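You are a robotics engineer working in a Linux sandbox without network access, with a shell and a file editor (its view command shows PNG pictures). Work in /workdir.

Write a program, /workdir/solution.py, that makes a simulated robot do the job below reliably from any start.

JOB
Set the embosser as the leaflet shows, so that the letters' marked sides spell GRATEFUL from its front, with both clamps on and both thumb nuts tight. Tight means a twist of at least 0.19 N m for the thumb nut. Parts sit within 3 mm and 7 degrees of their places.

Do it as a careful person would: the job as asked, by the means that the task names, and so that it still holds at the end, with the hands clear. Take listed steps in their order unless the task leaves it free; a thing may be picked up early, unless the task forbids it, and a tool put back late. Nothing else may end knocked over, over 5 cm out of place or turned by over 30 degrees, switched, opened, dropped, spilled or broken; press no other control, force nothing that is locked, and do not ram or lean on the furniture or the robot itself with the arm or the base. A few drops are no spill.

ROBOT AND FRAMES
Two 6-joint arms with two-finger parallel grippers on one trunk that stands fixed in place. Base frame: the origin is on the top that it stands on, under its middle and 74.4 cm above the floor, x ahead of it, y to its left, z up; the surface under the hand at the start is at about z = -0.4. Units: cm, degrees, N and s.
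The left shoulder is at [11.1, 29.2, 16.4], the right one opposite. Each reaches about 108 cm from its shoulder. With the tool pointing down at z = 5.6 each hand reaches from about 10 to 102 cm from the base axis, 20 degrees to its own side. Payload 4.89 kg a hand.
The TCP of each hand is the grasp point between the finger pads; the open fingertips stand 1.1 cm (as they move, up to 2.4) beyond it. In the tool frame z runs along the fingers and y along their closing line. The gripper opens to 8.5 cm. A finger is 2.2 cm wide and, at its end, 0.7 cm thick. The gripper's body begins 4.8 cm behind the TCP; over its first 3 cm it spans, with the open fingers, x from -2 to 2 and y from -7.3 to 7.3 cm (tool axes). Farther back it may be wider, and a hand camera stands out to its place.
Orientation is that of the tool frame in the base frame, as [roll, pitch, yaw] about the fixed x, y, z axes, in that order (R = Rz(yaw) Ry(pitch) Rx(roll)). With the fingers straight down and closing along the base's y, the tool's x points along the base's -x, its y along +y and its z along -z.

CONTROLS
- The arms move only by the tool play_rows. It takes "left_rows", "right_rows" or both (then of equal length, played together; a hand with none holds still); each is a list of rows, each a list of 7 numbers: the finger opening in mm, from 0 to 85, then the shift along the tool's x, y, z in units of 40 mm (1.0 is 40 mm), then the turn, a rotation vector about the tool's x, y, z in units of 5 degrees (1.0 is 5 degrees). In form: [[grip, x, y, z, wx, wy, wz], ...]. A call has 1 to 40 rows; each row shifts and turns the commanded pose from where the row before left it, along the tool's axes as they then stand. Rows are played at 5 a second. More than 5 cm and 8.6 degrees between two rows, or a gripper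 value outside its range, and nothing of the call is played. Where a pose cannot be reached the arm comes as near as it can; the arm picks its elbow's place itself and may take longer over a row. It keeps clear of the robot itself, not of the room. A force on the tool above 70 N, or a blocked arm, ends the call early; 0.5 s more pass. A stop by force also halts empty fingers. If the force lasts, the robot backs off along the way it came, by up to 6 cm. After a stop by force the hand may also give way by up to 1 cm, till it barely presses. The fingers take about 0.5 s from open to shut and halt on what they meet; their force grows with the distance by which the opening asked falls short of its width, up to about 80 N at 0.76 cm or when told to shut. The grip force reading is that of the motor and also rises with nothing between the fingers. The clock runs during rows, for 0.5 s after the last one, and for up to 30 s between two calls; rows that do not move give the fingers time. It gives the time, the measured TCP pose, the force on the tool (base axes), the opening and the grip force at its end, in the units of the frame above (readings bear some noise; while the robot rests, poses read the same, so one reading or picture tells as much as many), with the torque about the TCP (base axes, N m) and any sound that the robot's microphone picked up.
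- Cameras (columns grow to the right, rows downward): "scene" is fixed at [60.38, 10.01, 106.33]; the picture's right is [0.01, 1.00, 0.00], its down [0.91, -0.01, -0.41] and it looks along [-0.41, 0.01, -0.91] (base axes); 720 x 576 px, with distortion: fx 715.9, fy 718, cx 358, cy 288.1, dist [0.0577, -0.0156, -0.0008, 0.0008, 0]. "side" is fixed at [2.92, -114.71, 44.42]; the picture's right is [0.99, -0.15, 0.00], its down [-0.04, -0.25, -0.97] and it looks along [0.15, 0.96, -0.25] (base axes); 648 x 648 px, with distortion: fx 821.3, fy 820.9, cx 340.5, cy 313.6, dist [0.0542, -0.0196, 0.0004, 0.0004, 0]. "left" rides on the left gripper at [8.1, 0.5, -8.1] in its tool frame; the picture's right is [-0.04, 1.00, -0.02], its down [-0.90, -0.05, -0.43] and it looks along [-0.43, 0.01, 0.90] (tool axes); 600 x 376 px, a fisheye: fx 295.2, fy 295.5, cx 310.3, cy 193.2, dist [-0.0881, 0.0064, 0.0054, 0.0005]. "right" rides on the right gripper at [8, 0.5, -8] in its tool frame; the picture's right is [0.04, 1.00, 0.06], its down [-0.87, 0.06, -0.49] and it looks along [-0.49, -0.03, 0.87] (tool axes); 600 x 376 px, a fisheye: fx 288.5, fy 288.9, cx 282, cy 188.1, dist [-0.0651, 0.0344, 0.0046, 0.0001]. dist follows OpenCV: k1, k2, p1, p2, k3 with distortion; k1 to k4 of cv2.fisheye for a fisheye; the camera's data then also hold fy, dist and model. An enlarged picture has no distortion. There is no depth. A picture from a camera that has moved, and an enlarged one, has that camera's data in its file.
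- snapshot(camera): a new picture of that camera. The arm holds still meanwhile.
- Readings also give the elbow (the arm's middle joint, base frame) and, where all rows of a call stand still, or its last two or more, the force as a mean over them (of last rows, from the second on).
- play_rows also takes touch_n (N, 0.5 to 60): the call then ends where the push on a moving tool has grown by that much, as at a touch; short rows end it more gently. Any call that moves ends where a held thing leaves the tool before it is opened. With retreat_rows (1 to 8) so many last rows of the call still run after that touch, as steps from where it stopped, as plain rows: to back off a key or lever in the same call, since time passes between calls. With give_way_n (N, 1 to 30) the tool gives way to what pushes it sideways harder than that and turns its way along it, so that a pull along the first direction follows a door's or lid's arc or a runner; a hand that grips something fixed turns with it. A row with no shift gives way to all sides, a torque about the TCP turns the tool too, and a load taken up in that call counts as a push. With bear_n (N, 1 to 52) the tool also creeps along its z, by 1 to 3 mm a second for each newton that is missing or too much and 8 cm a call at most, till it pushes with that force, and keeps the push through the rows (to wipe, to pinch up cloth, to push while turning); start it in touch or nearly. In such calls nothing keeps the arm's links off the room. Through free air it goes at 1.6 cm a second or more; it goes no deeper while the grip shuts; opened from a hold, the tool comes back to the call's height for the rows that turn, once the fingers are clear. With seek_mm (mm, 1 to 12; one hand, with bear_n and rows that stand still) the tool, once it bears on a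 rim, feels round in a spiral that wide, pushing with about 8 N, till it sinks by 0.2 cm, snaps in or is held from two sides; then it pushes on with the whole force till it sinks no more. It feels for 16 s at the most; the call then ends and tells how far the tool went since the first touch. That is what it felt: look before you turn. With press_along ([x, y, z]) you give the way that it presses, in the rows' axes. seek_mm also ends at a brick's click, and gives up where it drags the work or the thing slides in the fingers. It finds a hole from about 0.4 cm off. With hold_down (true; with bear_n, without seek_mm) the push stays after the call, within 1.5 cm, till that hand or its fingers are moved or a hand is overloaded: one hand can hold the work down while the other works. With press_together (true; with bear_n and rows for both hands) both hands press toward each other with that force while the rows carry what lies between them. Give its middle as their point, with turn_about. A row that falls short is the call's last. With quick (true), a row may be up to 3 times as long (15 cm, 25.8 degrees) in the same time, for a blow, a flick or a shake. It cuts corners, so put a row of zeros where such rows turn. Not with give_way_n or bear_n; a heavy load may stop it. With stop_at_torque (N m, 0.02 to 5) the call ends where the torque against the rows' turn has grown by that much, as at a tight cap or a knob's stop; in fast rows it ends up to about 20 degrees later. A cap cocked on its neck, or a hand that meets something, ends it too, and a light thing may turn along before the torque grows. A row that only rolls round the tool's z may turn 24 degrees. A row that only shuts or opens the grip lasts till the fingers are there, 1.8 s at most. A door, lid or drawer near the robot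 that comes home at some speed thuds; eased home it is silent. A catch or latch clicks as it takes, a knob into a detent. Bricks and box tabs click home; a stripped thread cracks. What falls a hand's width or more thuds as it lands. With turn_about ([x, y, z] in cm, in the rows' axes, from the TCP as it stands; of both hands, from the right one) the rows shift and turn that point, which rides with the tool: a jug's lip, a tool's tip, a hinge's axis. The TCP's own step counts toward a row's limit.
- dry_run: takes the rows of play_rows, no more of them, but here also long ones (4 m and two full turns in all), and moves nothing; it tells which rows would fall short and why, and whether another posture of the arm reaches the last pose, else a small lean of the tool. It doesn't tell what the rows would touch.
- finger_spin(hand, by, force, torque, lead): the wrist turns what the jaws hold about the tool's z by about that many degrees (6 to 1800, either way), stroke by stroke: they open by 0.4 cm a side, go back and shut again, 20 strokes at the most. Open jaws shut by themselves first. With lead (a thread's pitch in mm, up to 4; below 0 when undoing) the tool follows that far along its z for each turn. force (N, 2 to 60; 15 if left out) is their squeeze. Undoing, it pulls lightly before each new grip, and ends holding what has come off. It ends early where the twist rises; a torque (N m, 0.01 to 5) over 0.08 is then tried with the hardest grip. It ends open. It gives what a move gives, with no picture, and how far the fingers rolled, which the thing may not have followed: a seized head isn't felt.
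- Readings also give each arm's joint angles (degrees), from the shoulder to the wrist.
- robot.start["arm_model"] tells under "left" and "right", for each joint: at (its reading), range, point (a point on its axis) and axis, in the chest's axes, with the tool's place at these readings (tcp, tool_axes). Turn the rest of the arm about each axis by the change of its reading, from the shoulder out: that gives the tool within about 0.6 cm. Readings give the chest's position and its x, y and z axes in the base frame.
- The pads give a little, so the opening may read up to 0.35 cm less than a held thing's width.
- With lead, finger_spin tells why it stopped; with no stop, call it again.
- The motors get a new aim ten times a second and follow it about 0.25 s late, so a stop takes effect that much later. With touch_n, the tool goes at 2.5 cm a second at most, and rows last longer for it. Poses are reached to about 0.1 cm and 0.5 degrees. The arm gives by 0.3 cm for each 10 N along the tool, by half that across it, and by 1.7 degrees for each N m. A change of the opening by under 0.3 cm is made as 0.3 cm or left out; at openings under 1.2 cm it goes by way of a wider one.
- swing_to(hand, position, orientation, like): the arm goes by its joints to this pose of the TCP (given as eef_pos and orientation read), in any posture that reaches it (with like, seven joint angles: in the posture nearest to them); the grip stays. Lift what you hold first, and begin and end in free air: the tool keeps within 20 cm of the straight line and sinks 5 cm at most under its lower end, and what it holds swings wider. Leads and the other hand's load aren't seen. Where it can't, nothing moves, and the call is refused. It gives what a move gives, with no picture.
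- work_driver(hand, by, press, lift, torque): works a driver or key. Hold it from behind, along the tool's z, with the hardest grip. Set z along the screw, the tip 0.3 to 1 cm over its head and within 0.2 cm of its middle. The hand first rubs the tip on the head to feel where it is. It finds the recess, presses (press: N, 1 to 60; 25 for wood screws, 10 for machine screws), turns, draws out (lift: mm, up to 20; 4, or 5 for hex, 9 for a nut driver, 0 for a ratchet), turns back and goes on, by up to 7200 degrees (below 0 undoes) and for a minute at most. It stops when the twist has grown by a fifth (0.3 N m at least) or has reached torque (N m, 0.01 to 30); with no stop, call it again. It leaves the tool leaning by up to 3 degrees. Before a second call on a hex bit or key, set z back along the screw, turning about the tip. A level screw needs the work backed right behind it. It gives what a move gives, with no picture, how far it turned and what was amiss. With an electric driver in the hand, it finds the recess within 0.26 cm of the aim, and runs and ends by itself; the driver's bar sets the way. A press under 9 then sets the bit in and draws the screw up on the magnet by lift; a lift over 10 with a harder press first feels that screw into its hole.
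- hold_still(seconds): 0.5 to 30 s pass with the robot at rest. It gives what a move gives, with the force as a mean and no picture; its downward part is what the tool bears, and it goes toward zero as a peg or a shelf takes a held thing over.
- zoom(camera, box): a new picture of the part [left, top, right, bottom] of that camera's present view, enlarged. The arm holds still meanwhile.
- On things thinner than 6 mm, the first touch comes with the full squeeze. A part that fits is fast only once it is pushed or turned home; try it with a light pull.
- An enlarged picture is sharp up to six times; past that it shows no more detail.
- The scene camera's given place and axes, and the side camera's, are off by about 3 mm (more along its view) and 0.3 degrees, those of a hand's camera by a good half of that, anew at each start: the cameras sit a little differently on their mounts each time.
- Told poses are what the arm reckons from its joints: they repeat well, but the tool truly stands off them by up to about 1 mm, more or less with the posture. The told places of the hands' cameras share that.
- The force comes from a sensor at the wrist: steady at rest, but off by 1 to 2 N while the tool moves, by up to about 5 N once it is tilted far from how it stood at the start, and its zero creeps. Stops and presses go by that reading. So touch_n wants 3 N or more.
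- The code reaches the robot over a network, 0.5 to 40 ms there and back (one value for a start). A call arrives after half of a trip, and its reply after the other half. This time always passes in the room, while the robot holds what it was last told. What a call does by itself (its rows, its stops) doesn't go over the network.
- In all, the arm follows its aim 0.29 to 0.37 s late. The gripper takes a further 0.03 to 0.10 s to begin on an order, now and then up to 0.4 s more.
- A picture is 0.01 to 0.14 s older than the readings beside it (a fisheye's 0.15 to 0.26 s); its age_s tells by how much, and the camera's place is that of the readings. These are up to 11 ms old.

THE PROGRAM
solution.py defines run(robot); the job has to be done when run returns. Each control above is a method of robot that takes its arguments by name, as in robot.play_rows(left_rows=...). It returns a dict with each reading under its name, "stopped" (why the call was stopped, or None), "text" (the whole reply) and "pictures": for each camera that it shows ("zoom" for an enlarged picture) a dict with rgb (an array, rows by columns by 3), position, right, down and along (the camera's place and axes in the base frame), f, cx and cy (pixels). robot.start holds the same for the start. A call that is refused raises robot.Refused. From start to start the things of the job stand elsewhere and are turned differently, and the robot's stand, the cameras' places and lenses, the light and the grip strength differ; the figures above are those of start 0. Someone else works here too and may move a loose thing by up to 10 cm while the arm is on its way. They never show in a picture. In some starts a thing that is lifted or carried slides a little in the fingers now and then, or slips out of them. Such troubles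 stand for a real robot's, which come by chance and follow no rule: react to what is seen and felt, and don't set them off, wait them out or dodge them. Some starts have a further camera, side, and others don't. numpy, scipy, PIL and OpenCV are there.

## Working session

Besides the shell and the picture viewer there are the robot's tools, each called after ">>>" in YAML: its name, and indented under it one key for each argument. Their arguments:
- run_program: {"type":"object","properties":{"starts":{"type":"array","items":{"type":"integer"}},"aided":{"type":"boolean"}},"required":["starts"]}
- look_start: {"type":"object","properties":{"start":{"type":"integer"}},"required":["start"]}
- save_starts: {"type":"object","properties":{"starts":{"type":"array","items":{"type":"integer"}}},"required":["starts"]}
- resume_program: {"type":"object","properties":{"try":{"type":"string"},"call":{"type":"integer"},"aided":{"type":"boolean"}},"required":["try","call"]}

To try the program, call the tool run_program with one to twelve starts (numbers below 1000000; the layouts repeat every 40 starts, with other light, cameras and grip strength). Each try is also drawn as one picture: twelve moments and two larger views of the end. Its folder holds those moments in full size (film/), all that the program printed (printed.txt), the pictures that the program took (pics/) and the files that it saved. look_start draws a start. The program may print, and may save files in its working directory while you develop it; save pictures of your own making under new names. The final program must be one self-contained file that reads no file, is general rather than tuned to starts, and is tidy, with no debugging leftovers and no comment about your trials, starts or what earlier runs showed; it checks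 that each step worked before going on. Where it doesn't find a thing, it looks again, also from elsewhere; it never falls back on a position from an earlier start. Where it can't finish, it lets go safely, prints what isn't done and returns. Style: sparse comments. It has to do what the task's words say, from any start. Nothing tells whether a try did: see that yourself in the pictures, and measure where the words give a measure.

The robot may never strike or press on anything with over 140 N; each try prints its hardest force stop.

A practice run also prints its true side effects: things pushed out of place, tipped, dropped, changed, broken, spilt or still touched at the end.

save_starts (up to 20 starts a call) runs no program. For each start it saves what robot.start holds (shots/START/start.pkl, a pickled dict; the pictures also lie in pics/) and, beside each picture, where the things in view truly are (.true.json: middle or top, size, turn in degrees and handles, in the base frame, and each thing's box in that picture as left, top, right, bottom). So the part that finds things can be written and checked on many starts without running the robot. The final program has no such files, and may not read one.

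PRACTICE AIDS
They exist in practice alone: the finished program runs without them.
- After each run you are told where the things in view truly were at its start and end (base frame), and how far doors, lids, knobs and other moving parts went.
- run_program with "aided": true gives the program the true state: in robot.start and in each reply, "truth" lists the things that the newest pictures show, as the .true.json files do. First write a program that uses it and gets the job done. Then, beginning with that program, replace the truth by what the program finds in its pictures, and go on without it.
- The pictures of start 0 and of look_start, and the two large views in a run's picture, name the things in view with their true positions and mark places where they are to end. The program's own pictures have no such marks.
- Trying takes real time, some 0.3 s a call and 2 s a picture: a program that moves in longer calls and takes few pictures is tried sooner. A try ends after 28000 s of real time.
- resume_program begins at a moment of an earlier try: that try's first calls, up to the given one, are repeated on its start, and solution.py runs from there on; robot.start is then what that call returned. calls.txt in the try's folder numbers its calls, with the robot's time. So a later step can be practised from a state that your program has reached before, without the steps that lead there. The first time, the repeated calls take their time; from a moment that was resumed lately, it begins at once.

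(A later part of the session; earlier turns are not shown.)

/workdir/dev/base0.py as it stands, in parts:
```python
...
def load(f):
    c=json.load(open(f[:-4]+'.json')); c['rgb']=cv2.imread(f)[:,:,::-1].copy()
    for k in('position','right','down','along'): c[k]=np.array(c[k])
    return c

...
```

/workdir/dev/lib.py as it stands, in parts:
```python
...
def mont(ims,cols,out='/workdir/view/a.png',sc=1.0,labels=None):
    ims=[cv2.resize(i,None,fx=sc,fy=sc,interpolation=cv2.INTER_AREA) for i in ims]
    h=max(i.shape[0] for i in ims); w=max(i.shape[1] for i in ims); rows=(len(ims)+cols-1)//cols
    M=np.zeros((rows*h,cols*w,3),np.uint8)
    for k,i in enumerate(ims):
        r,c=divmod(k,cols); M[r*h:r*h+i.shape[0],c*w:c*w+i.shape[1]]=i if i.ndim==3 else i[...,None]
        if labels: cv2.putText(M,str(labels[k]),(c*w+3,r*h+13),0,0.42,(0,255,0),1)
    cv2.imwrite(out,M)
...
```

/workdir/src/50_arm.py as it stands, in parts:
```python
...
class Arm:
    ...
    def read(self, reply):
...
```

```bash
cd /workdir && cat src/70_bench.py src/75_plan.py
```

```text
# ---------------------------------------------------------------- what is where

@dataclass(eq=False)
class Slot:
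    name: str
    kind: str
    x: float
    z: float = 0.0
    yaw: float = 0.0
    seen: np.ndarray = None     # the pose, in the rail's frame, of the part that was seen in it
    tight: bool = False

    @property
    def done(self):
        return self.seen is not None and (self.kind != "nut" or self.tight)


def list_slots():
    """The places to fill, in the leaflet's order."""
    row = STUD_X - BLOCK_END
    widths = np.array([WIDTHS[letter] for letter in WORD])
    gap = (2 * row - widths.sum()) / (len(WORD) + 1)
    middles = np.cumsum(widths + gap) - widths / 2 - row
    return [Slot("left clamp", "clamp", -STUD_X),
            *(Slot(f"letter {letter}", letter, x) for letter, x in zip(WORD, middles)),
            Slot("right clamp", "clamp", STUD_X, yaw=180),
            Slot("left thumb nut", "nut", -STUD_X, TONGUE_HEIGHT),
            Slot("right thumb nut", "nut", STUD_X, TONGUE_HEIGHT)]


class Bench:
    """Keeps track of the rail and the parts by looking."""

    FIELD = 12.0    # half the side of the square that one wide picture covers

    def __init__(self, robot):
        self.robot = robot
        self.arms = [Arm(robot, side) for side in ("left", "right")]
        self.slots = list_slots()
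        self.loose = []
        self.strays = []    # (kind, place) of parts that went missing there
        self.bumps = []     # points at which the fingers met something unseen
        self.rims = np.zeros((0, 3))
        self.active = self.finder = self.ground = self.rail = self.scale = None

    @property
    def table(self):
        return self.rail[2, 3] - RAIL_HEIGHT * self.scale

    def seat(self, slot):
        return self.rail @ shift(slot.x * self.scale, 0, slot.z * self.scale) @ turn(z=slot.yaw)

    def seated(self):
        return [self.finder.part(slot.kind, self.rail @ slot.seen) for slot in self.slots if slot.seen is not None]

    def neighbours(self, place):
        return [part for part in self.loose + self.seated() if 0.8 < np.linalg.norm(part.middle - place) < 11]

    def screens(self, arm, place):
        """The fingers and the parts round a place, which may hide what is there."""
        return [(finger_shape(arm.width), arm.pose), *((part.shape, part.pose) for part in self.neighbours(place))]

    def obstacles(self, place, but=None):
        """Points on the rail and on the parts round a place."""
        top = level_grid([0, 0, 0], *self.scale * RAIL_HALF, 0.5).reshape(-1, 3)
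        points = np.concatenate([apply(self.rail, rail_shape(self.scale).points), apply(self.rail, top), self.rims,
                                 *self.bumps, *(part.points for part in self.neighbours(place) if part is not but)])
        return points[np.linalg.norm(points - place, axis=1) < 6.5 + 1.5 * np.maximum(points[:, 2] - place[2], 0)]

    def near_rail(self, point, margin=0.0):
        return bool(np.all(np.abs(apply(invert(self.rail), point)[:2]) < self.scale * RAIL_HALF + margin))

    def risk(self, arm, pose):
        """How deep the hand or wrist may reach into other things; infinite if it would meet the table."""
        hull = arm.hull(pose)
        return np.inf if hull[:, 2].min() < self.table + 1.5 else max(1.0 - self.ground.headroom(hull), 0.0)

    # taking pictures

    def use(self, arm):
        for other in self.arms:
            if other is not arm:
                other.park()
        self.active = arm

    def overview(self):
        self.use(None)
        return View(self.robot.snapshot(camera="scene")["pictures"]["scene"])

    def sweep(self):
        """Pictures from each hand, high over its side of the bench."""
        for arm in self.arms:
            self.use(arm)
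            for bearing in (-55, -15, 25, 65):
                place = arm.base * [1, 1, 0] + 40 * toward(bearing * arm.mirror) + arm.HIGH * UP
                arm.go(arm.pose_from(place, -UP, 0.0), arm.HIGH)
                yield arm.snapshot()

    def arms_for(self, place):
        return sorted(self.arms, key=lambda arm: abs(level_gap(arm.base, place) - 45) - 12 * (arm is self.active))

    def picture(self, arms, target, distance, radius, yaw=None, lean=0.0):
        """An enlarged picture of the target by the first of the arms that can get one, or None."""
        for arm in arms:
            options = arm.viewpoints(target, distance, heading(arm.base - target) if yaw is None else yaw, lean)
            rated = sorted(((off + 15 * self.risk(arm, pose), pose) for off, pose in options), key=lambda entry: entry[0])
            for pose in [pose for cost, pose in rated[:6] + rated[6:30:4] if cost < np.inf]:
                self.use(arm)
                if arm.reaches(pose):
                    arm.opening = 8.5
                    arm.go(pose, self.table + (13 if level_gap(arm.pose[:3, 3], pose[:3, 3]) < 25 else 25))
                    if arm.fix_share < 0.88:
                        arm.calibrate(arm.snapshot())
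                    return arm.zoom(target, radius)
        return None

    # the rail

    def survey(self):
        overview = self.overview()
        for view in itertools.chain([overview], self.sweep()):
            for middle, direction in stripe_places(view, [42, 0, RAIL_HEIGHT - 0.4], 45, 110)[:4]:
                score, self.rail, self.scale = match_rail(view, middle, direction)
                note('rail', score, self.rail[:3, 3], heading(self.rail[:3, 0]), self.scale)  #DEV
                if score > 0.14:
                    self.ground = Ground(view, self.rail, self.scale)
                    self.measure()
                    return
        raise Trouble("the embosser was not found")

    def measure(self):
        arms = self.arms_for(self.rail[:3, 3])
        views = [self.picture(arms, apply(self.rail, [end * STUD_X * self.scale, 0, 0]), 19, 6.0,
                              heading(-self.rail[:3, 1])) for end in (-1, 1)]
        if None in views:
            raise Trouble("no hand gets near the embosser")
        self.rail, self.scale = measure_rail(views, self.rail, self.scale)
        self.finder = Finder(self.scale)
        note('RAIL', self.active.side, self.rail[:3, 3], heading(self.rail[:3, 0]), self.scale)  #DEV
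        keep('cal', rail=self.rail, scale=self.scale)  #DEV

    def drift(self, view, slot, screens):
        """The small move that takes the reckoned rail to where the view shows it at the slot."""
        pose, share = best_fit([view], rail_shape(self.scale), self.rail, self.seat(slot), nudges(ys=(-0.13, 0, 0.13)),
                               [0.1, 0.1, 0.1, 0, 0, 0.2], screens)
        drift = pose @ invert(self.rail)
        note('  drift', pose_error(self.seat(slot), drift @ self.seat(slot)) * [1, 1, 1, 5, 5, 5], share)  #DEV
        return drift if share > 0.5 and pose_gap(self.seat(slot), drift @ self.seat(slot)) < 0.5 else np.eye(4)

    def check(self, view, slot):
        """Whether the view shows the right part sitting in the slot; the slot is marked accordingly."""
        seat = self.seat(slot)
        part = self.finder.part(slot.kind, shift(z=0.45 * (slot.kind == "nut" and not slot.tight)) @ seat)
        screens = self.screens(self.active, part.middle)
        drift = self.drift(view, slot, screens + [(part.shape, part.pose)])
        screens.append((rail_shape(self.scale), drift @ self.rail))
        if slot.kind == "nut":
            changes, spread = nudges(zs=(-0.45, -0.2, 0, 0.2, 0.45)), [0.03, 0.03, 0.3, 0, 0, 0]
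        else:
            changes, spread = nudges(np.arange(-0.3, 0.31, 0.1)), [0.2, 0.1, 0, 0, 0, 2]
        part = replace(part, pose=drift @ part.pose).fitted([view], changes, spread, screens, self.rail[:3, :3])
        error = pose_error(drift @ seat, part.pose)
        likeness = self.finder.likeness(view, part, screens) if slot.kind in WIDTHS else 1.0
        keep('seat', view=view, part=part, tool=self.active.pose, width=self.active.width)  #DEV
        note('SEAT', slot.name, (error * [1, 1, 1, 5, 5, 5])[[0, 1, 2, 5]], part.score, likeness, self.active.reply['time'])  #DEV
        sits = part.score > 0.55 and (likeness or 0.0) > 0.65 and np.hypot(*error[:2]) < 0.3
        slot.seen = invert(drift @ self.rail) @ part.pose if sits else None
        slot.tight = slot.tight and sits and error[2] < 0.3
        if not sits:
            self.strays.append((slot.kind, part.middle))
        return sits

    def review(self):
        """Looks along the rail whether every part is still in its slot."""
        for x in (-8.0, 0.0, 8.0):
            slots = [slot for slot in self.slots if slot.seen is not None and -4 <= slot.x - x < 4]
            if slots:
                target = apply(self.rail, [x * self.scale, 0, 2.0])
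                view = self.picture(self.arms_for(target), target, 19, 5.5, heading(-self.rail[:3, 1]))
                if view is None:
                    raise Trouble("no hand gets near the embosser")
                for slot in slots:
                    self.check(view, slot)

    # the loose parts

    def take_stock(self, view, place):
        """Replaces what is known of the upright parts round the place by what the view shows."""
        floor = np.array([*place[:2], self.table + TRAY_FLOOR])
        keep('stock', view=view, floor=floor)  #DEV
        certain = self.seated() + [part for part in self.loose if part.inspected]
        found = []
        for part in self.finder.standing(view, floor, self.FIELD):
            raised = part.slid_to(self.rail[2, 3], view.eye)
            part = raised if self.near_rail(raised.middle) else part
            if not repeats(part, certain):
                found.append(part)
        for part in [part for part in self.loose if not part.inspected]:
            same = [new for new in found if new.kind == part.kind]
            if np.abs(part.middle - floor).max() < self.FIELD - 2 and view.inside(view.project(part.middle), 80):
                self.forget(part, missing=not repeats(part, same))
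            elif part.overlaps(found) or repeats(part, same) and same[0].score > part.score - 0.15:
                self.forget(part, missing=False)
        self.loose += [part for part in found if not repeats(part, self.loose)]
        self.rims = self.find_rims(view, floor)
        note('stock', place[:2], ' '.join(f'{p.kind}:{r:.2f}/{p.score:.2f}' for r, p in self.finder.rated if p in found), '|', ' '.join(f'{p.kind}:{r:.2f}/{p.score:.2f}' for r, p in self.finder.rated if r > (.82 if p.kind in WIDTHS else .55) and p.score > .35 and not p.overlaps(found + certain)))  #DEV

    def find_rims(self, view, place):
        """Points on the trays' wooden rims."""
        grid = level_grid([*place[:2], self.table + TRAY_RIM], self.FIELD, self.FIELD, 0.25)
        yellow = sample(view.tone(2.0), view.project(grid)) @ YELLOW
        parts = screened(grid, view.eye, [(part.shape, part.pose) for part in self.loose])
        free = ~ndimage.binary_dilation(parts, iterations=3)
        plain = np.percentile(yellow[free & (np.linalg.norm(grid - place, axis=2) < 5)], 40)
        return grid[ndimage.binary_opening(free & (yellow > plain + 0.2), np.ones((2, 2)))]

    def forget(self, part, missing):
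        self.loose.remove(part)
        if missing:
            self.strays.append((part.kind, part.middle))

    def look(self, place, arm=None):
        target = np.array([*place[:2], self.table + 2])
        view = self.picture(sorted(self.arms_for(place), key=lambda other: other is not arm), target, 44, self.FIELD + 1)
        if view is not None:
            self.take_stock(view, target)

    def circle(self, target, distance, radius):
        """Slanting views of the target from all round."""
        arms = self.arms_for(target)
        views = [self.picture(arms, target, distance, radius, heading(arms[0].base - target) + yaw, -20)
                 for yaw in (-135, -45, 45, 135)]
        for view in views: keep('circle', view=view, target=target, radius=radius) if view else None  #DEV
        return [view for view in views if view is not None]

    def inspect(self, place, kind):
        """Looks for a part that may have toppled or landed on something round the place."""
        known = self.loose + self.seated()
        floor = np.array([*place[:2], self.table + TRAY_FLOOR])
        views = self.circle(floor + UP, 34, self.FIELD - 1)
        rises = np.arange(-0.45, 4.2 if self.near_rail(place, 10) else 0.7, 0.15)
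        guesses = self.finder.lying(views, kind, floor, self.FIELD - 2, rises, known) if len(views) > 1 else []
        tried = []
        for guess in guesses:
            if guess.score < 0.4 or guess.overlaps(tried):
                continue
            tried.append(guess)
            views = self.circle(guess.middle, 22, guess.shape.radius + 2)
            floor = np.array([*guess.middle[:2], guess.points[:, 2].min()])
            kinds = {kind} | {other for other, _ in self.strays if {kind, other} <= set(WIDTHS) and self.lacks(other)}
            parts = [part for other in kinds if len(views) > 1
                     for part in self.finder.lying(views, other, floor, 1.2, np.arange(-0.75, 0.8, 0.15), known)]
            part = max(parts, key=lambda part: part.score, default=None)
            if part is not None and part.score > 0.55:
                note('FOUND', part.kind, part.score, part.middle, part.pose[2, :3], part.points[:, 2].min() - self.table)  #DEV
                if part.kind == "nut" and part.pose[2, 2] < 0:
                    part.pose = flipped_nut(part.pose, self.scale)
                self.loose.append(replace(part, inspected=True))
                if part.kind == kind:
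                    return

    def lacks(self, kind):
        needed = sum(slot.kind == kind and slot.seen is None for slot in self.slots)
        return sum(part.kind == kind for part in self.loose) < needed

    def searches(self, kind):
        """Ever wider looks for a part, one at each turn."""
        for place in self.ground.trays:
            yield self.look(place)
        self.ground = Ground(self.overview(), self.rail, self.scale)
        last = [place for other, place in self.strays if other == kind][-1:]
        grid = apply(self.rail, level_grid([0, -3, 0], 51, 17, 17).reshape(-1, 3))
        places = self.ground.trays + sorted(grid, key=lambda place: level_gap(place, (last or [self.rail[:3, 3]])[0]))
        for place in last + places:
            yield self.look(place)
        for place in last + places[:10]:
            yield self.inspect(place, kind)

    def find(self, kind):
        """The loose parts of the kind. One that went missing is looked for first, as it may lie in the way."""
        for stray in [stray for stray in self.strays[::-1] if stray[0] == kind][:2]:
            if self.lacks(kind):
                self.look(stray[1])
            if self.lacks(kind):
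                self.inspect(stray[1], kind)
        for _ in itertools.chain([None], self.searches(kind)):
            parts = [part for part in self.loose if part.kind == kind]
            if parts:
                self.strays = [stray for stray in self.strays if stray[0] != kind]
                return [part for part in parts if self.near_rail(part.middle)] or parts
        raise Lost(f"no loose {kind} was found")

    def close_look(self, arm, part):
        """The part as it is seen from just above it."""
        view, screens = arm.zoom(part.middle, part.shape.radius + 1.2), self.screens(arm, part.middle)
        screens.append((rail_shape(self.scale), self.rail))
        keep('close', view=view, part=part, tool=arm.pose, width=arm.width)  #DEV
        changes = nudges((-0.3, 0, 0.3), (-0.3, 0, 0.3))
        close = part.fitted([view], changes, [0.3, 0.3, 0 if part.inspected else 0.3, 0, 0, 4], screens)
        note('  close', part.kind, pose_error(part.pose, close.pose), 'z', close.pose[2, 3] - self.table, close.score, self.finder.likeness(view, close, screens))  #DEV
        if not part.inspected:
            in_tray = self.ground.in_tray[self.ground.cells(close.middle)] or close.pose[2, 3] > self.table + 0.2
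            level = self.rail[2, 3] if self.near_rail(close.middle) else self.table + TRAY_FLOOR * in_tray
            if abs(level - close.pose[2, 3]) < 0.6:
                close = close.slid_to(level, view.eye).fitted([view], nudges(), [0.1, 0.1, 0, 0, 0, 2], screens)
        if close.score < (0.45 if part.inspected else 0.58) or pose_gap(close.pose, part.pose) > 1.5:
            self.forget(part, missing=True)
            raise Trouble("the part is no longer where it was seen")
        return close


# ---------------------------------------------------------------- planning

@dataclass(eq=False)
class Plan:
    arm: Arm
    part: Part
    grasp: Grasp
    goal: np.ndarray    # where the part is to go
    cost: float = 0.0

    @property
    def tools(self):
        return self.part.pose @ self.grasp.hold, self.goal @ self.grasp.hold


class Planner:
    """Chooses the arm and the grasp."""

    LEANS = (0, 12, 24, -12, 36, -24)
    ROLLING_LEANS = (0, 15, 30, 45, 60, -15, -30)

    def __init__(self, bench):
        self.bench = bench

    def strain(self, arm, tool):
        """A cost for being near the end of the arm's range or near other things."""
        room = arm.reach_room(tool)
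        return np.inf if room < 0.6 else 1.0 / room + 0.5 * self.bench.risk(arm, tool)

    def first_workable(self, plans):
        """The first plan that the robot itself finds in reach."""
        verdicts = {}

        def reached(arm, tool):
            key = arm.side, tool.round(2).tobytes()
            if key not in verdicts:
                self.bench.use(arm)
                verdicts[key] = len(verdicts) < 60 and arm.reaches(tool)
            return verdicts[key]

        return next((plan for plan in plans if all(reached(plan.arm, tool) for tool in plan.tools)), None)

    def to_slot(self, part, slot, lean, obstacles):
        """Grasps in which an upright part goes into its slot, with the fingers across the channel, and that goal."""
        bench = self.bench
        seat = bench.seat(slot)
        there = bench.obstacles(apply(seat, part.shape.middle), part)
        places = [place for place in handles(part.kind, bench.scale) if slot.kind == "nut" or place[0][1, 1] > 0.9]

        def goals(hold):
            return [seat @ turn(z=side - heading(hold[:3, 1])) for side in (90, -90)] if slot.kind == "nut" else [seat]

        def suits(hold, width):
            tool = goals(hold)[0] @ hold
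            return lean_of(tool) < 46 and all(clearance(tool, width + spare, there) > 0.17 for spare in (-0.1, 0.7))

        return [(grasp, goal) for grasp in grasps(part, places, obstacles, lean, suits) for goal in goals(grasp.hold)]

    def direct(self, parts, slot):
        """Plans that take one of the parts straight to the slot, the plainest first."""
        bench = self.bench
        for lean in self.LEANS:
            plans = [Plan(arm, part, grasp, goal) for part in parts if part.rolls == 0
                     for grasp, goal in self.to_slot(part, slot, lean, bench.obstacles(part.middle))
                     for arm in bench.arms]
            for plan in plans:
                plan.cost = (plan.grasp.cost + sum(self.strain(plan.arm, tool) for tool in plan.tools)
                             + 0.4 * (plan.arm is not bench.active))
            yield from cheapest(plans, lambda plan: (plan.arm, plan.part), 4)

    def detours(self, parts, slot):
        """Plans that set a part down on a bare spot, rolled or turned so that it can be taken better from there."""
        bench = self.bench
        bench.ground = Ground(bench.overview(), bench.rail, bench.scale)
        model = bench.finder.part(slot.kind, bench.seat(slot))
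        finals = [Plan(arm, model, grasp, goal, grasp.cost + abs(lean) / 15) for lean in self.LEANS
                  for grasp, goal in self.to_slot(model, slot, lean, np.zeros((0, 3)))[:2] for arm in bench.arms]
        finals = [plan for plan in finals if self.strain(plan.arm, plan.tools[1]) < np.inf and plan.arm.reaches(plan.tools[1])]
        plans = []
        for part in parts:
            spots = bench.ground.spots(part.middle, model.middle)
            note('spots', *spots, 'finals', len(finals))  #DEV
            for rest, rolls in rests(part.kind):
                if rolls <= part.rolls:
                    goals = [resting(part.shape, rest, spot, yaw) for spot in spots for yaw in range(0, 360, 30)]
                    prospects = [6 * rolls + self.prospect(goal, rolls, finals) for goal in goals]
                    plans += self.set_downs(part, rest, list(zip(goals, prospects)))
        yield from cheapest(plans, lambda plan: (plan.arm, plan.grasp), 4)

    def prospect(self, pose, rolls, finals):
        """The cost of taking a part further from this pose."""
        if rolls == 0:
            upright = pose if pose[2, 2] > 0 else flipped_nut(pose, self.bench.scale)
            return min((plan.cost + self.strain(plan.arm, upright @ plan.grasp.hold) for plan in finals), default=np.inf)
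        tool = pointing_down(pose[:3, 3] + 2.5 * UP, heading(pose[:3, 2 if rolls == 1 else 1]), -30)
        return min(self.strain(arm, tool) for arm in self.bench.arms)

    def set_downs(self, part, rest, goals):
        """Plans that take the part to the goals, which all have it lie the same way up."""
        bench = self.bench
        sample_goal = resting(part.shape, rest, [0, 0, 0], 0)

        def suits(hold, width):
            tool = sample_goal @ hold
            return lean_of(tool) < 64 and tool[2, 0] > -0.58 and lowest(tool, width) > 0.25

        plans = []
        for lean in self.ROLLING_LEANS:
            for grasp in grasps(part, handles(part.kind, bench.scale), bench.obstacles(part.middle), lean, suits):
                leaning = (abs(lean) + lean_of(sample_goal @ grasp.hold)) / 40
                for arm in bench.arms:
                    cost = grasp.cost + leaning + self.strain(arm, part.pose @ grasp.hold)
                    plans += [Plan(arm, part, grasp, goal, cost + prospect + self.strain(arm, goal @ grasp.hold))
                              for goal, prospect in goals if cost + prospect < np.inf]
        return plans

    def stroke(self, slot):
        """An arm and an arc of tool poses, clockwise from above, over which its fingers can turn the slot's nut."""
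        bench = self.bench
        nut = bench.finder.part("nut", bench.seat(slot))
        obstacles = bench.obstacles(nut.middle)
        arcs = []
        for lean, arm in itertools.product(self.LEANS, bench.arms):
            for grasp in grasps(nut, handles("nut", bench.scale)[:1], obstacles, lean, lambda hold, width: True):
                poses = [nut.pose @ turn(z=angle) @ grasp.hold for angle in range(40, -41, -8)]
                strains = [self.strain(arm, pose) if clearance(pose, grasp.width + 0.6, obstacles) > 0.12 else np.inf
                           for pose in poses]
                for usable, run in itertools.groupby(zip(strains, poses), lambda entry: entry[0] < np.inf):
                    costs, arc = zip(*run)
                    if usable and len(arc) > 4:
                        cost = grasp.cost + abs(lean) / 15 + max(costs) + 0.4 * (arm is not bench.active)
                        arcs.append((cost - 2 * np.log(len(arc)), arm, arc))
        for _, arm, arc in sorted(arcs, key=lambda entry: entry[0]):
            bench.use(arm)
            for piece in (arc, arc[:len(arc) // 2 + 1], arc[len(arc) // 2:]):
                if len(piece) > 4 and arm.reaches(piece[0]) and arm.reaches(piece[-1]):
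                    return arm, piece
        raise Trouble("no hand can turn the nut")


def cheapest(plans, group, count):
    """The feasible plans by rising cost, no more than so many of each group."""
    taken = Counter()
    for plan in sorted(plans, key=lambda plan: plan.cost):
        taken[group(plan)] += 1
        if plan.cost < np.inf and taken[group(plan)] <= count:
            yield plan
```

```bash
cd /workdir && cat src/80_job.py dev/hooks.py
```

```text
# ---------------------------------------------------------------- the job

class Job:
    SQUEEZE = 0.6   # how far short of a part's width the fingers are sent
    # Squeeze and twist (N m) of the last strokes; where the fingers slip, the margin over 0.19 N m is let down.
    HARD_STROKES = [(0.62, 0.4)] * 3 + [(1.0, twist) for twist in (0.4, 0.35, 0.3, 0.26, 0.23) for _ in range(3)]
    ROUNDS = 14     # tries at one slot, regrasps included

    def __init__(self, robot):
        self.bench = Bench(robot)
        self.planner = Planner(self.bench)
        self.held = None    # the plan of the part that was taken up and not yet let go

    # taking and leaving

    def pick(self, plan):
        bench, arm, grasp = self.bench, plan.arm, plan.grasp
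        bench.use(arm)
        arm.opening = grasp.opening
        arm.go(shift(z=4) @ plan.tools[0], bench.table + 25)
        known, plan.part = plan.part, bench.close_look(arm, plan.part)
        arm.move(shift(z=2.8) @ plan.tools[0])
        if arm.feel(plan.tools[:1], 5):
            fingers = apply(arm.pose, finger_shape(arm.opening).points)
            bench.bumps.append(fingers[fingers[:, 2] < fingers[:, 2].min() + 0.15])
            bench.forget(known, missing=True)
            raise Trouble("the fingers met something beside the part")
        bench.bumps = []
        bench.forget(known, missing=False)
        self.held = plan
        arm.grip(grasp.width - self.SQUEEZE)
        note('  grip', plan.part.middle, heading(plan.part.pose[:3, 0]), arm.width, grasp.width, arm.force, arm.reply[arm.side + '_finger_force'])  #DEV
        grasp.hold = invert(plan.part.pose) @ arm.pose
        if not arm.holding or abs(arm.width - grasp.width) > 0.35:
            raise Trouble("the fingers did not close on the part")

    def carry(self, plan, pose):
        """Lifts the part just clear of what lies on its way and takes it to the pose."""
        ground, arm = self.bench.ground, plan.arm
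        way = np.linspace(plan.part.middle, pose[:3, 3], 40)[:, None] + corners([(-2, -2, 0), (2, 2, 0)])
        top = np.clip(ground.tops[ground.cells(way.reshape(-1, 3))].max() - ground.level, ground.ROW, ground.JAR)
        hang = np.linalg.norm(plan.part.shape.middle - plan.grasp.hold[:3, 3]) + 1.5
        note('  carry top', top)  #DEV
        arm.go(pose @ plan.grasp.hold, self.bench.table + top + hang + 0.9, 2.5)

    def measure_hold(self, plan, view, standing=None):
        """Looks how the part sits in the fingers now; standing gives its height, if that is known."""
        bench, arm = self.bench, plan.arm
        if not arm.holding:
            raise Trouble("the part slipped out of the fingers")
        part = replace(plan.part, pose=arm.pose @ invert(plan.grasp.hold))
        screens = bench.screens(arm, part.middle) + [(rail_shape(bench.scale), bench.rail)]
        keep('held', view=view, part=part, tool=arm.pose, width=arm.width)  #DEV
        axes = turn(z=heading(arm.pose[:3, 1]) - 90)[:3, :3]
        slides = np.arange(-0.3, 0.31, 0.15)
        if standing is not None:
            part.pose[2, 3] = standing
        seen = part.fitted([view], nudges(slides), [0.15, 0.1, 0, 0.5, 3, 1], screens, axes)
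        if standing is None and (seen.score < 0.72 or level_gap(seen.middle, part.middle) > 0.15):
            changes = [step @ turn(y=tilt) for step in nudges(2 * slides, zs=(-1, -0.5, 0)) for tilt in range(-24, 25, 12)]
            slid = part.fitted([view], changes, [0.15, 0.1, 0.15, 0.5, 3, 1], screens, axes)
            note('  held0', pose_error(part.pose, seen.pose) * [1, 1, 1, 5, 5, 5], seen.score, pose_error(part.pose, slid.pose) * [1, 1, 1, 5, 5, 5], slid.score)  #DEV
            seen = slid if slid.score > seen.score + 0.02 * pose_gap(slid.pose, seen.pose) else seen
        note('  held', pose_error(part.pose, seen.pose) * [1, 1, 1, 5, 5, 5], seen.score, bench.finder.likeness(view, seen, screens), arm.width)  #DEV
        if seen.score < 0.5:
            raise Trouble("the part has shifted too far in the fingers")
        plan.grasp.hold = invert(seen.pose) @ arm.pose
        return seen

    def release(self, arm):
        arm.grip(arm.width + 0.6)
        self.held = None
        arm.rise(4, 1.5)

    def set_down(self, plan, pose):
        """Lowers the part at the pose until it touches, and lets it go."""
        arm = plan.arm
        if pose_gap(arm.aim, pose @ plan.grasp.hold) > 1.5:
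            self.carry(plan, shift(z=2) @ pose)
        arm.feel([shift(z=-0.6) @ pose @ plan.grasp.hold], 4, 0.25)
        note('  set down', pose_error(pose, arm.pose @ invert(plan.grasp.hold)), arm.force)  #DEV
        self.bench.strays.append((plan.part.kind, apply(pose, plan.part.shape.middle)))
        self.release(arm)

    # filling a slot

    def insert(self, plan, slot):
        bench, arm, grasp = self.bench, plan.arm, plan.grasp
        axes = bench.rail[:3, :3]
        letter = slot.kind in WIDTHS
        # A part comes down a little to the right of the row; a clamp moves over as soon as it is beside the row.
        aside = 0.35 if letter or slot.yaw else 0.0
        over_row = (FACE_HEIGHT - slot.z) * bench.scale + 0.5
        over_stud = (STUD_HEIGHT - slot.z) * bench.scale + 0.25
        thread = 0.45 * bench.scale if slot.kind == "nut" else 0.0
        goal = plan.goal

        def at(x, y, z):
            return shift(*axes @ [x, y, z]) @ goal

        def offset():
            return ((arm.pose @ invert(grasp.hold))[:3, 3] - goal[:3, 3]) @ axes

        self.carry(plan, at(aside, 0, over_row + 0.6))
        for x, y in ((0, 0), (0, 0), (0.12, 0), (-0.12, 0), (0, 0.12), (0, -0.12), (0.25, 0)):
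            middle = apply(goal, plan.part.shape.middle)
            view = arm.zoom(middle + 1.5 * UP, plan.part.shape.radius + 2.5)
            part = self.measure_hold(plan, view)
            goal = bench.drift(view, slot, bench.screens(arm, middle) + [(part.shape, part.pose)]) @ plan.goal
            tool = goal @ grasp.hold
            if clearance(tool, arm.width + 0.3, bench.obstacles(middle)) < -0.1 or arm.reach_room(tool) < 0:
                raise Trouble("the part has shifted too far in the fingers")
            arm.move(at(aside + x, y, over_row) @ grasp.hold)
            way = [(aside + x, y, over_stud), (aside * letter + x, y, over_stud), (aside * letter + x, y, thread - 0.6)]
            rest = arm.force
            arm.feel([at(*step) @ grasp.hold for step in way], 6 if letter else 4, 0.25)
            note('  down', offset(), arm.force - rest)  #DEV
            if offset()[2] > thread + 0.3:
                arm.ease_down((at(0, 0, thread + 0.15) @ grasp.hold)[2, 3], rest)
                note('  eased', offset())  #DEV
            if not arm.holding:
                raise Trouble("the part slipped out of the fingers")
            if offset()[2] < thread + 0.38:
                break
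            arm.move(at(aside + x, y, over_row + 0.6) @ grasp.hold if offset()[2] > over_stud else
                     shift(z=over_row + 0.6 - offset()[2]) @ arm.aim, step=1.5)
        else:
            raise Trouble("the part did not go down into its place")
        if letter:
            self.measure_hold(plan, arm.zoom(middle, plan.part.shape.radius + 1.0), goal[2, 3] + 0.05)
            arm.feel([shift(*-(offset()[0] + 0.1) * axes[:, 0]) @ arm.aim], 8, 0.2)
            note('  side', offset(), arm.force - rest)  #DEV
        self.release(arm)
        if not bench.check(arm.zoom(middle, plan.part.shape.radius + 2.5), slot):
            raise Trouble("the part does not sit in its place")

    def fill(self, slot):
        bench, planner = self.bench, self.planner
        parts = bench.find(slot.kind)
        likely = next(planner.direct(parts, slot), None)
        part, arm = (likely.part, likely.arm) if likely else (parts[0], None)
        if not part.inspected:
            bench.look(part.middle, arm)
            parts = bench.find(slot.kind)
        direct = planner.first_workable(planner.direct(parts, slot))
        plan = direct or planner.first_workable(planner.detours(parts, slot))
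        if plan is None:
            bench.bumps = []
            for part in parts:
                bench.forget(part, missing=True)
            raise Trouble("no hand can take the part")
        note('PLAN' if direct else 'DETOUR', slot.name, plan.arm.side, plan.grasp.hold[:3, 3], 'lean', *[lean_of(t) * np.sign(t[2, 0]) for t in plan.tools], 'open', plan.grasp.opening - plan.grasp.width, 'cost', plan.grasp.cost, plan.cost, plan.goal[:3, 3], plan.goal[2, :3])  #DEV
        self.pick(plan)
        if direct:
            self.insert(plan, slot)
        else:
            self.set_down(plan, plan.goal)

    # tightening

    def tighten(self, slot):
        bench = self.bench
        arm, arc = self.planner.stroke(slot)
        note('TURN', slot.name, arm.side, len(arc), lean_of(arc[0]))  #DEV
        nut = bench.finder.part("nut", bench.rail @ slot.seen)
        width = 2 * NUT_RADIUS * bench.scale
        arm.opening = width + 0.6
        arm.go(shift(z=3) @ arc[0], bench.table + (10 if level_gap(arm.pose[:3, 3], nut.middle) < 6 else 25))
        screens = bench.screens(arm, nut.middle) + [(nut.shape, nut.pose)]
        drift = bench.drift(arm.zoom(nut.middle, 4.5), slot, screens)
        arc = [drift @ pose for pose in arc]
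        if arm.feel(arc[:1], 5):
            raise Trouble("the fingers met something beside the nut")
        if any(self.stroke(arm, arc, width, 0.35, 0.1) for _ in range(500 // (len(arc) - 1))):
            reached = (twist for squeeze, twist in self.HARD_STROKES if self.stroke(arm, arc, width, squeeze, twist))
            slot.tight = len(list(itertools.islice(reached, 3))) == 3
        self.release(arm)
        if not bench.check(arm.zoom(nut.middle, 4.5), slot) or not slot.tight:
            raise Trouble("the nut did not get tight")

    @staticmethod
    def stroke(arm, arc, width, squeeze, twist):
        """Grips the nut at the arc's beginning and turns it along the arc; tells whether the twist was reached."""
        arm.grip(width + 0.6)
        arm.play([pose for pose in arc[::-1] if pose_gap(pose, arc[0]) < pose_gap(arm.aim, arc[0]) - 0.1] or arc[:1], 0)
        arm.grip(width - squeeze)
        if arm.width < width - 0.3:
            raise Trouble("the nut is not between the fingers")
        stopped = arm.play(arc[1:], 0, stop_at_torque=twist) or ""
        print(f"[{squeeze} {twist} {'stop' if stopped else 'slip'} {pose_gap(arm.aim, arc[0]) * 5:.0f}deg {arm.reply[arm.side + '_finger_force']}N]" if stopped or twist > 0.1 else '.', end='' if twist == 0.1 and not stopped else ' ' + stopped * (twist == 0.1) + '\n' * (twist == 0.1))  #DEV
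        return "asked" in stopped

    # the whole

    def back_off(self):
        """After a step that failed: puts back what is held, or notes where it fell, and lifts the hand."""
        bench, arm, plan = self.bench, self.bench.active, self.held
        if plan is not None and arm.holding:
            try:
                self.set_down(plan, plan.part.pose)
            except Trouble:
                if arm.holding:
                    arm.feel([shift(z=bench.table + 2 - arm.aim[2, 3]) @ arm.aim], 4)
        if self.held is not None:
            behind = plan.part.middle - arm.pose[:3, 3]
            bench.strays.append((plan.part.kind, arm.pose[:3, 3] + behind * min(3.0 / np.hypot(*behind[:2] + 1e-6), 1)))
            self.release(arm)
        elif arm is not None and bench.finder is not None and arm.pose[2, 3] < bench.table + 8:
            self.release(arm)

    def work(self):
        bench = self.bench
        rounds, reviewed = Counter(), True
        while True:
            slot = next((slot for slot in bench.slots if not slot.done), None)
            name = "embosser" if bench.finder is None or not reviewed else slot.name if slot else None
            if name is None:
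                return
            rounds[name] += 1
            if rounds[name] > self.ROUNDS:
                raise Lost(f"too many tries at the {name}")
            try:
                if bench.finder is None:
                    bench.survey()
                elif not reviewed:
                    bench.review()
                    reviewed = True
                elif slot.seen is None:
                    self.fill(slot)
                else:
                    self.tighten(slot)
                    reviewed = not all(other.done for other in bench.slots)
            except Trouble as trouble:
                print(f"{name}: {trouble}")
                keep('trouble', view=bench.active.snapshot()) if bench.active else None  #DEV
                if bench.finder is not None and bench.active is not None:
                    reviewed = reviewed and not bench.near_rail(bench.active.pose[:3, 3], 4)
                self.back_off()

    def leave(self):
        self.back_off()
        for arm in self.bench.arms:
            arm.rise(max(arm.HIGH - arm.aim[2, 3], 0))


def run(robot):
    job = Job(robot)
    for step in (job.work, job.leave):
        try:
            step()
        except (Trouble, Lost, robot.Refused) as trouble:
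            print(f"Stopped: {trouble}")
    missing = [slot.name for slot in job.bench.slots if not slot.done]
    print(f"Not done: {', '.join(missing)}." if missing else "The embosser is set.")
    finish(missing)  #DEV


import pickle, time
KEPT = []
def note(*a): print(*[(np.round(x, 2).tolist() if isinstance(x, np.ndarray) else round(float(x), 3)) if isinstance(x, (float, np.ndarray, np.floating)) else x for x in a])
def keep(tag, **k):
    if 'view' in k:
        v = k.pop('view'); k['cam'] = {a: b for a, b in v.data.items() if a != 'rgb'}; k['campose'] = v.pose; k['sum'] = int(v.rgb.sum())
    if 'part' in k:
        p = k.pop('part'); k['kind'] = p.kind; k['pose'] = p.pose
    KEPT.append((tag, k)); pickle.dump(KEPT, open('kept.pkl', 'wb'))
def finish(missing):
    print(' ' * 2500, 'MISSING', missing, 'troubles', sum(t == 'trouble' for t, _ in KEPT), 'cpu %.0f' % time.process_time())
_run = run
class Capped:
    def __init__(self, robot): self.__dict__.update(r=robot, n=0)
    def __getattr__(self, k):
        if k in ('play_rows', 'hold_still', 'dry_run', 'finger_spin', 'zoom', 'snapshot'):
            self.__dict__['n'] += 3 if k in ('zoom', 'snapshot') else 1
            if self.n > 1700: raise self.r.Refused('practice cap')
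        return getattr(self.r, k)
def run(robot): _run(Capped(robot))
```

```bash
cd /workdir && cat dev/lib.py dev/show.sh dev/ed.py; ls; ls shots | head -50; python3 -c "
import pickle
s=pickle.load(open('shots/6/start.pkl','rb'))
for k in ('left','right'):
    print(s['arm_model'][k])
"
```

```text
import glob,json,pickle,sys,os
for _f in sorted(glob.glob('/workdir/src/*.py')): exec(compile(open(_f).read(),_f,'exec'))
def pic(f):
    c=json.load(open(f[:-4]+'.json')); c['rgb']=cv2.imread(f)[:,:,::-1].copy()
    for k in('position','right','down','along'): c[k]=np.array(c[k])
    return c
def draw(view,shape,pose,spacing=0.15,scale=1.0,im=None,col=(0,0,255),screens=()):
    im=view.rgb[:,:,::-1].copy() if im is None else im
    for p in visible_edges(view,shape,pose,spacing,screens)[1]: cv2.circle(im,(int(round(p[0]*16)),int(round(p[1]*16))),12,col,-1,cv2.LINE_AA,4)
    return im
def mont(ims,cols,out='/workdir/view/a.png',sc=1.0,labels=None):
    ims=[cv2.resize(i,None,fx=sc,fy=sc,interpolation=cv2.INTER_AREA) for i in ims]
    h=max(i.shape[0] for i in ims); w=max(i.shape[1] for i in ims); rows=(len(ims)+cols-1)//cols
    M=np.zeros((rows*h,cols*w,3),np.uint8)
    for k,i in enumerate(ims):
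        r,c=divmod(k,cols); M[r*h:r*h+i.shape[0],c*w:c*w+i.shape[1]]=i if i.ndim==3 else i[...,None]
        if labels: cv2.putText(M,str(labels[k]),(c*w+3,r*h+13),0,0.42,(0,255,0),1)
    cv2.imwrite(out,M)
def fit_dims(groups,make,dims,pose0,reaches,spacing,fixes=None,free_fix=True,frozen=()):
    """groups: list of view lists (one per camera)."""
    from scipy.optimize import least_squares
    keys=[k for k in dims if k not in frozen]; nd=len(keys)
    x=np.r_[[dims[k] for k in keys],np.zeros(10*len(groups))]; x0=x.copy()
    def unpack(x):
        d=dict(dims); d.update(zip(keys,x[:nd])); out=[]
        for g in range(len(groups)):
            v=x[nd+10*g:nd+10*g+10]; p0=pose0[g] if isinstance(pose0,list) else pose0
            out.append((shift(*v[:3])@p0@turn(z=v[3]),(np.eye(4) if fixes is None else fixes[g])@(shift(*v[4:7])@turn(*v[7:]) if free_fix else np.eye(4))))
        return d,out
    ref=make(dims)
    def pts(shape,eye):
        out=[];tan=[]
        def L(s):
            lines=list(s.lines)
            for x,y,r,z0,z1 in s.cylinders:
                sp=np.degrees(np.arccos(r/max(level_gap(eye,(x,y)),r)))
                for sg in(-1,1):
                    side=np.array([x,y,0])+r*toward(heading(eye-[x,y,0])+sg*sp); lines.append((side+z0*UP,side+z1*UP))
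            return lines
        for (a,b),(c,d) in zip(L(shape),L(ref)):
            n=max(int(np.linalg.norm(d-c)/spacing),1); out.append(a+np.outer((np.arange(n)+.75)/(n+.5),b-a)); tan.append(np.tile(unit(b-a),(n,1)))
        for (x,y,r,z),rr in zip(shape.rings,ref.rings):
            an=np.linspace(0,2*np.pi,max(int(6.28*rr[2]/spacing),20),endpoint=False); sp=np.stack([np.cos(an),np.sin(an),0*an],1)
            out.append([x,y,z]+r*sp); tan.append(np.cross(UP,sp))
        return np.concatenate(out),np.concatenate(tan)
    for reach in reaches:
        d,st=unpack(x); sh=make(d); obs=[]
        for g,views in enumerate(groups):
            pose,fix=st[g]
            for v in views:
                v.pose=v.told@fix; eye=apply(invert(pose),v.eye); P,T=pts(sh,eye)
                px=v.project(apply(pose,P)); run=v.project(apply(pose,P+.01*T))-px
                keep=v.inside(px,5)&~sh.hides(P,eye)&(np.linalg.norm(run,axis=1)>.0025*v.pixels_per_cm(pose[:3,3]))
                n=unit(run[keep])@[[0,1],[-1,0]]; span=max(2,reach*v.pixels_per_cm(apply(pose,P[keep].mean(0))))
                o,c=edge_offsets(v,px[keep],n,span); obs.append((g,v,eye,keep,n/span,px[keep]+o[:,None]*n,c))
        def res(x):
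            d,st=unpack(x); sh=make(d)
            return np.concatenate([((v.project(apply(st[g][0],pts(sh,eye)[0][keep]),v.told@st[g][1])-seen)*n).sum(1) for g,v,eye,keep,n,seen,c in obs])
        c=np.concatenate([o[-1] for o in obs]); r=res(x); J=np.stack([(res(x+e*1e-4)-r)/1e-4 for e in np.eye(len(x))],1); dx=0*x
        for w in(.8,.5,.35,.25,.25):
            W=c/(1+((r+J@dx)/w)**2)**2/w**2; dx=-np.linalg.solve((J.T*W)@J+10*np.eye(len(x)),(J.T*W)@r+10*(x-x0))
        x=x+dx; share=np.mean(c*np.exp(-((r+J@dx)/.6)**4))
    d,st=unpack(x)
    print('share %.2f'%share,{k:round(float(v),3) for k,v in d.items()})
    for p,f in st: print(np.round(p[:3,3],3),round(heading(p[:3,0]),2),'fix',np.round(f[:3,3],3),np.round(turn_of(f),2))
    return d,st
def truth(s):
    th={}
    for f in glob.glob(f'/workdir/shots/{s%40}/pics/*.true.json'):
        for t in json.load(open(f))['things']: th[(t['name'],tuple(t.get('centre',t.get('top',[]))))]=t
    return list(th.values())
def kind_of(t):
    n=t['name']; return n[7].upper() if n.startswith('letter') else 'clamp' if n=='end clamp' else 'nut' if n=='thumb nut' else None
def note(*a): print(*[np.round(x,3) if isinstance(x,(float,np.ndarray,np.floating)) else x for x in a])
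def keep(*a,**k): pass
def kept(run,tag=None):
    run=glob.glob(f'/workdir/runs/{run:03d}_*')[0] if isinstance(run,int) else run
    K=pickle.load(open(run+'/kept.pkl','rb')); idx=run+'/sums.pkl'; idx='/tmp/sums_'+os.path.basename(run)
    if not os.path.exists(idx): pickle.dump({int(cv2.imread(f).sum()):f for f in glob.glob(run+'/pics/*.png')},open(idx,'wb'))
    S=pickle.load(open(idx,'rb')); out=[]
    for t,k in K:
        if tag and t not in tag.split(): continue
        if 'cam' in k:
            if k['sum'] not in S: continue
            k['file']=S[k['sum']]; v=View(dict(k['cam'],rgb=cv2.imread(k['file'])[:,:,::-1])); v.pose=k['campose']; k['view']=v
        k['tag']=t; k['start']=int(run.split('start')[-1]); out.append(k)
    return out
#!/bin/bash
# brief log of runs
for d in "$@"; do echo "== $d (dry $(grep -c '^dry' /workdir/runs/$d/printed.txt))"; grep -v '^ *$' /workdir/runs/$d/printed.txt | sed 's/^ \{50,\}//' | grep -v -E "${SKIP:-^(dry|CAL|rail |  drift|resync|  carry|view share|  side|  grip|stock|  close|  held|  down|SEAT|PLAN|    ease|The emb)}" | cut -c1-${W:-170} | head -${N:-30}; done
def sub(f, a, b):
    f='/workdir/src/'+f; s=open(f).read(); assert s.count(a)==1, (f, s.count(a), a[:60]); open(f,'w').write(s.replace(a,b))
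def between(f, a, b, new):
    f='/workdir/src/'+f; s=open(f).read(); assert s.count(a)==1,(f,s.count(a),a); i=s.index(a); j=s.index(b,i) if b else len(s); open(f,'w').write(s[:i]+new+s[j:])
__pycache__
build.sh
dev
pics
runs
shots
solution.py
src
src_v1
start0
view
0
1
10
11
12
13
14
15
16
17
18
19
2
20
21
22
23
24
25
26
27
28
29
3
30
31
32
33
34
35
36
37
38
39
4
5
6
7
8
9
{'at': [-44.97, -6.21, 0.01, 99.7, 93.36, 90.04, -44.91], 'range': [[-170.0, 170.0], [-95.0, 112.0], [0.0, 0.0], [2.0, 164.0], [-66.0, 273.0], [-170.0, 170.0], [-175.0, 175.0]], 'point': [[6.0, 42.0, 0.0], [15.75, 32.24, 0.0], [15.75, 32.24, 0.0], [3.24, 38.26, 42.25], [30.92, 65.91, 39.87], [39.9, 56.92, 39.87], [46.95, 63.98, 29.85]], 'axis': [[0.0, 0.0, -1.0], [-0.7068, 0.7074, 0.0], [0.0, 0.0, 0.0], [-0.7068, 0.7074, 0.0], [0.7068, -0.7074, 0.0], [0.7074, 0.7068, -0.0022], [0.0021, 0.001, 1.0]], 'slides': [False, False, False, False, False, False, False], 'tcp': [46.92, 63.97, 15.64], 'tool_axes': [[-1.0, -0.0012, 0.0021], [-0.0012, 1.0, -0.001], [-0.0021, -0.001, -1.0]]}
{'at': [38.83, 20.03, 0.0, 80.24, 100.26, 90.02, 38.83], 'range': [[-170.0, 170.0], [-95.0, 112.0], [0.0, 0.0], [2.0, 164.0], [-66.0, 273.0], [-170.0, 170.0], [-175.0, 175.0]], 'point': [[6.0, -42.0, 0.0], [-2.65, -31.25, 0.0], [-2.65, -31.25, 0.0], [16.9, -32.33, 39.93], [46.95, -8.14, 32.95], [38.98, 1.75, 32.95], [46.77, 8.02, 22.95]], 'axis': [[0.0, 0.0, 1.0], [-0.6271, 0.779, 0.0], [0.0, 0.0, 0.0], [-0.6271, 0.779, 0.0], [0.6271, -0.779, 0.0], [-0.779, -0.6271, 0.0002], [0.0001, -0.0004, -1.0]], 'slides': [False, False, False, False, False, False, False], 'tcp': [46.77, 8.01, 8.74], 'tool_axes': [[-1.0, -0.0001, -0.0001], [-0.0001, 1.0, -0.0004], [0.0001, -0.0004, -1.0]]}
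```

```bash
cd /workdir && python3 -c "
exec(open('dev/lib.py').read())
ims=[cv2.imread(glob.glob(f'shots/{s}/pics/*scene.png')[0]) for s in range(40)]
mont(ims[:20],5,sc=0.5,labels=list(range(20)))
mont(ims[20:],5,out='/workdir/view/b.png',sc=0.5,labels=list(range(20,40)))
"
```

```text
(no output)
```

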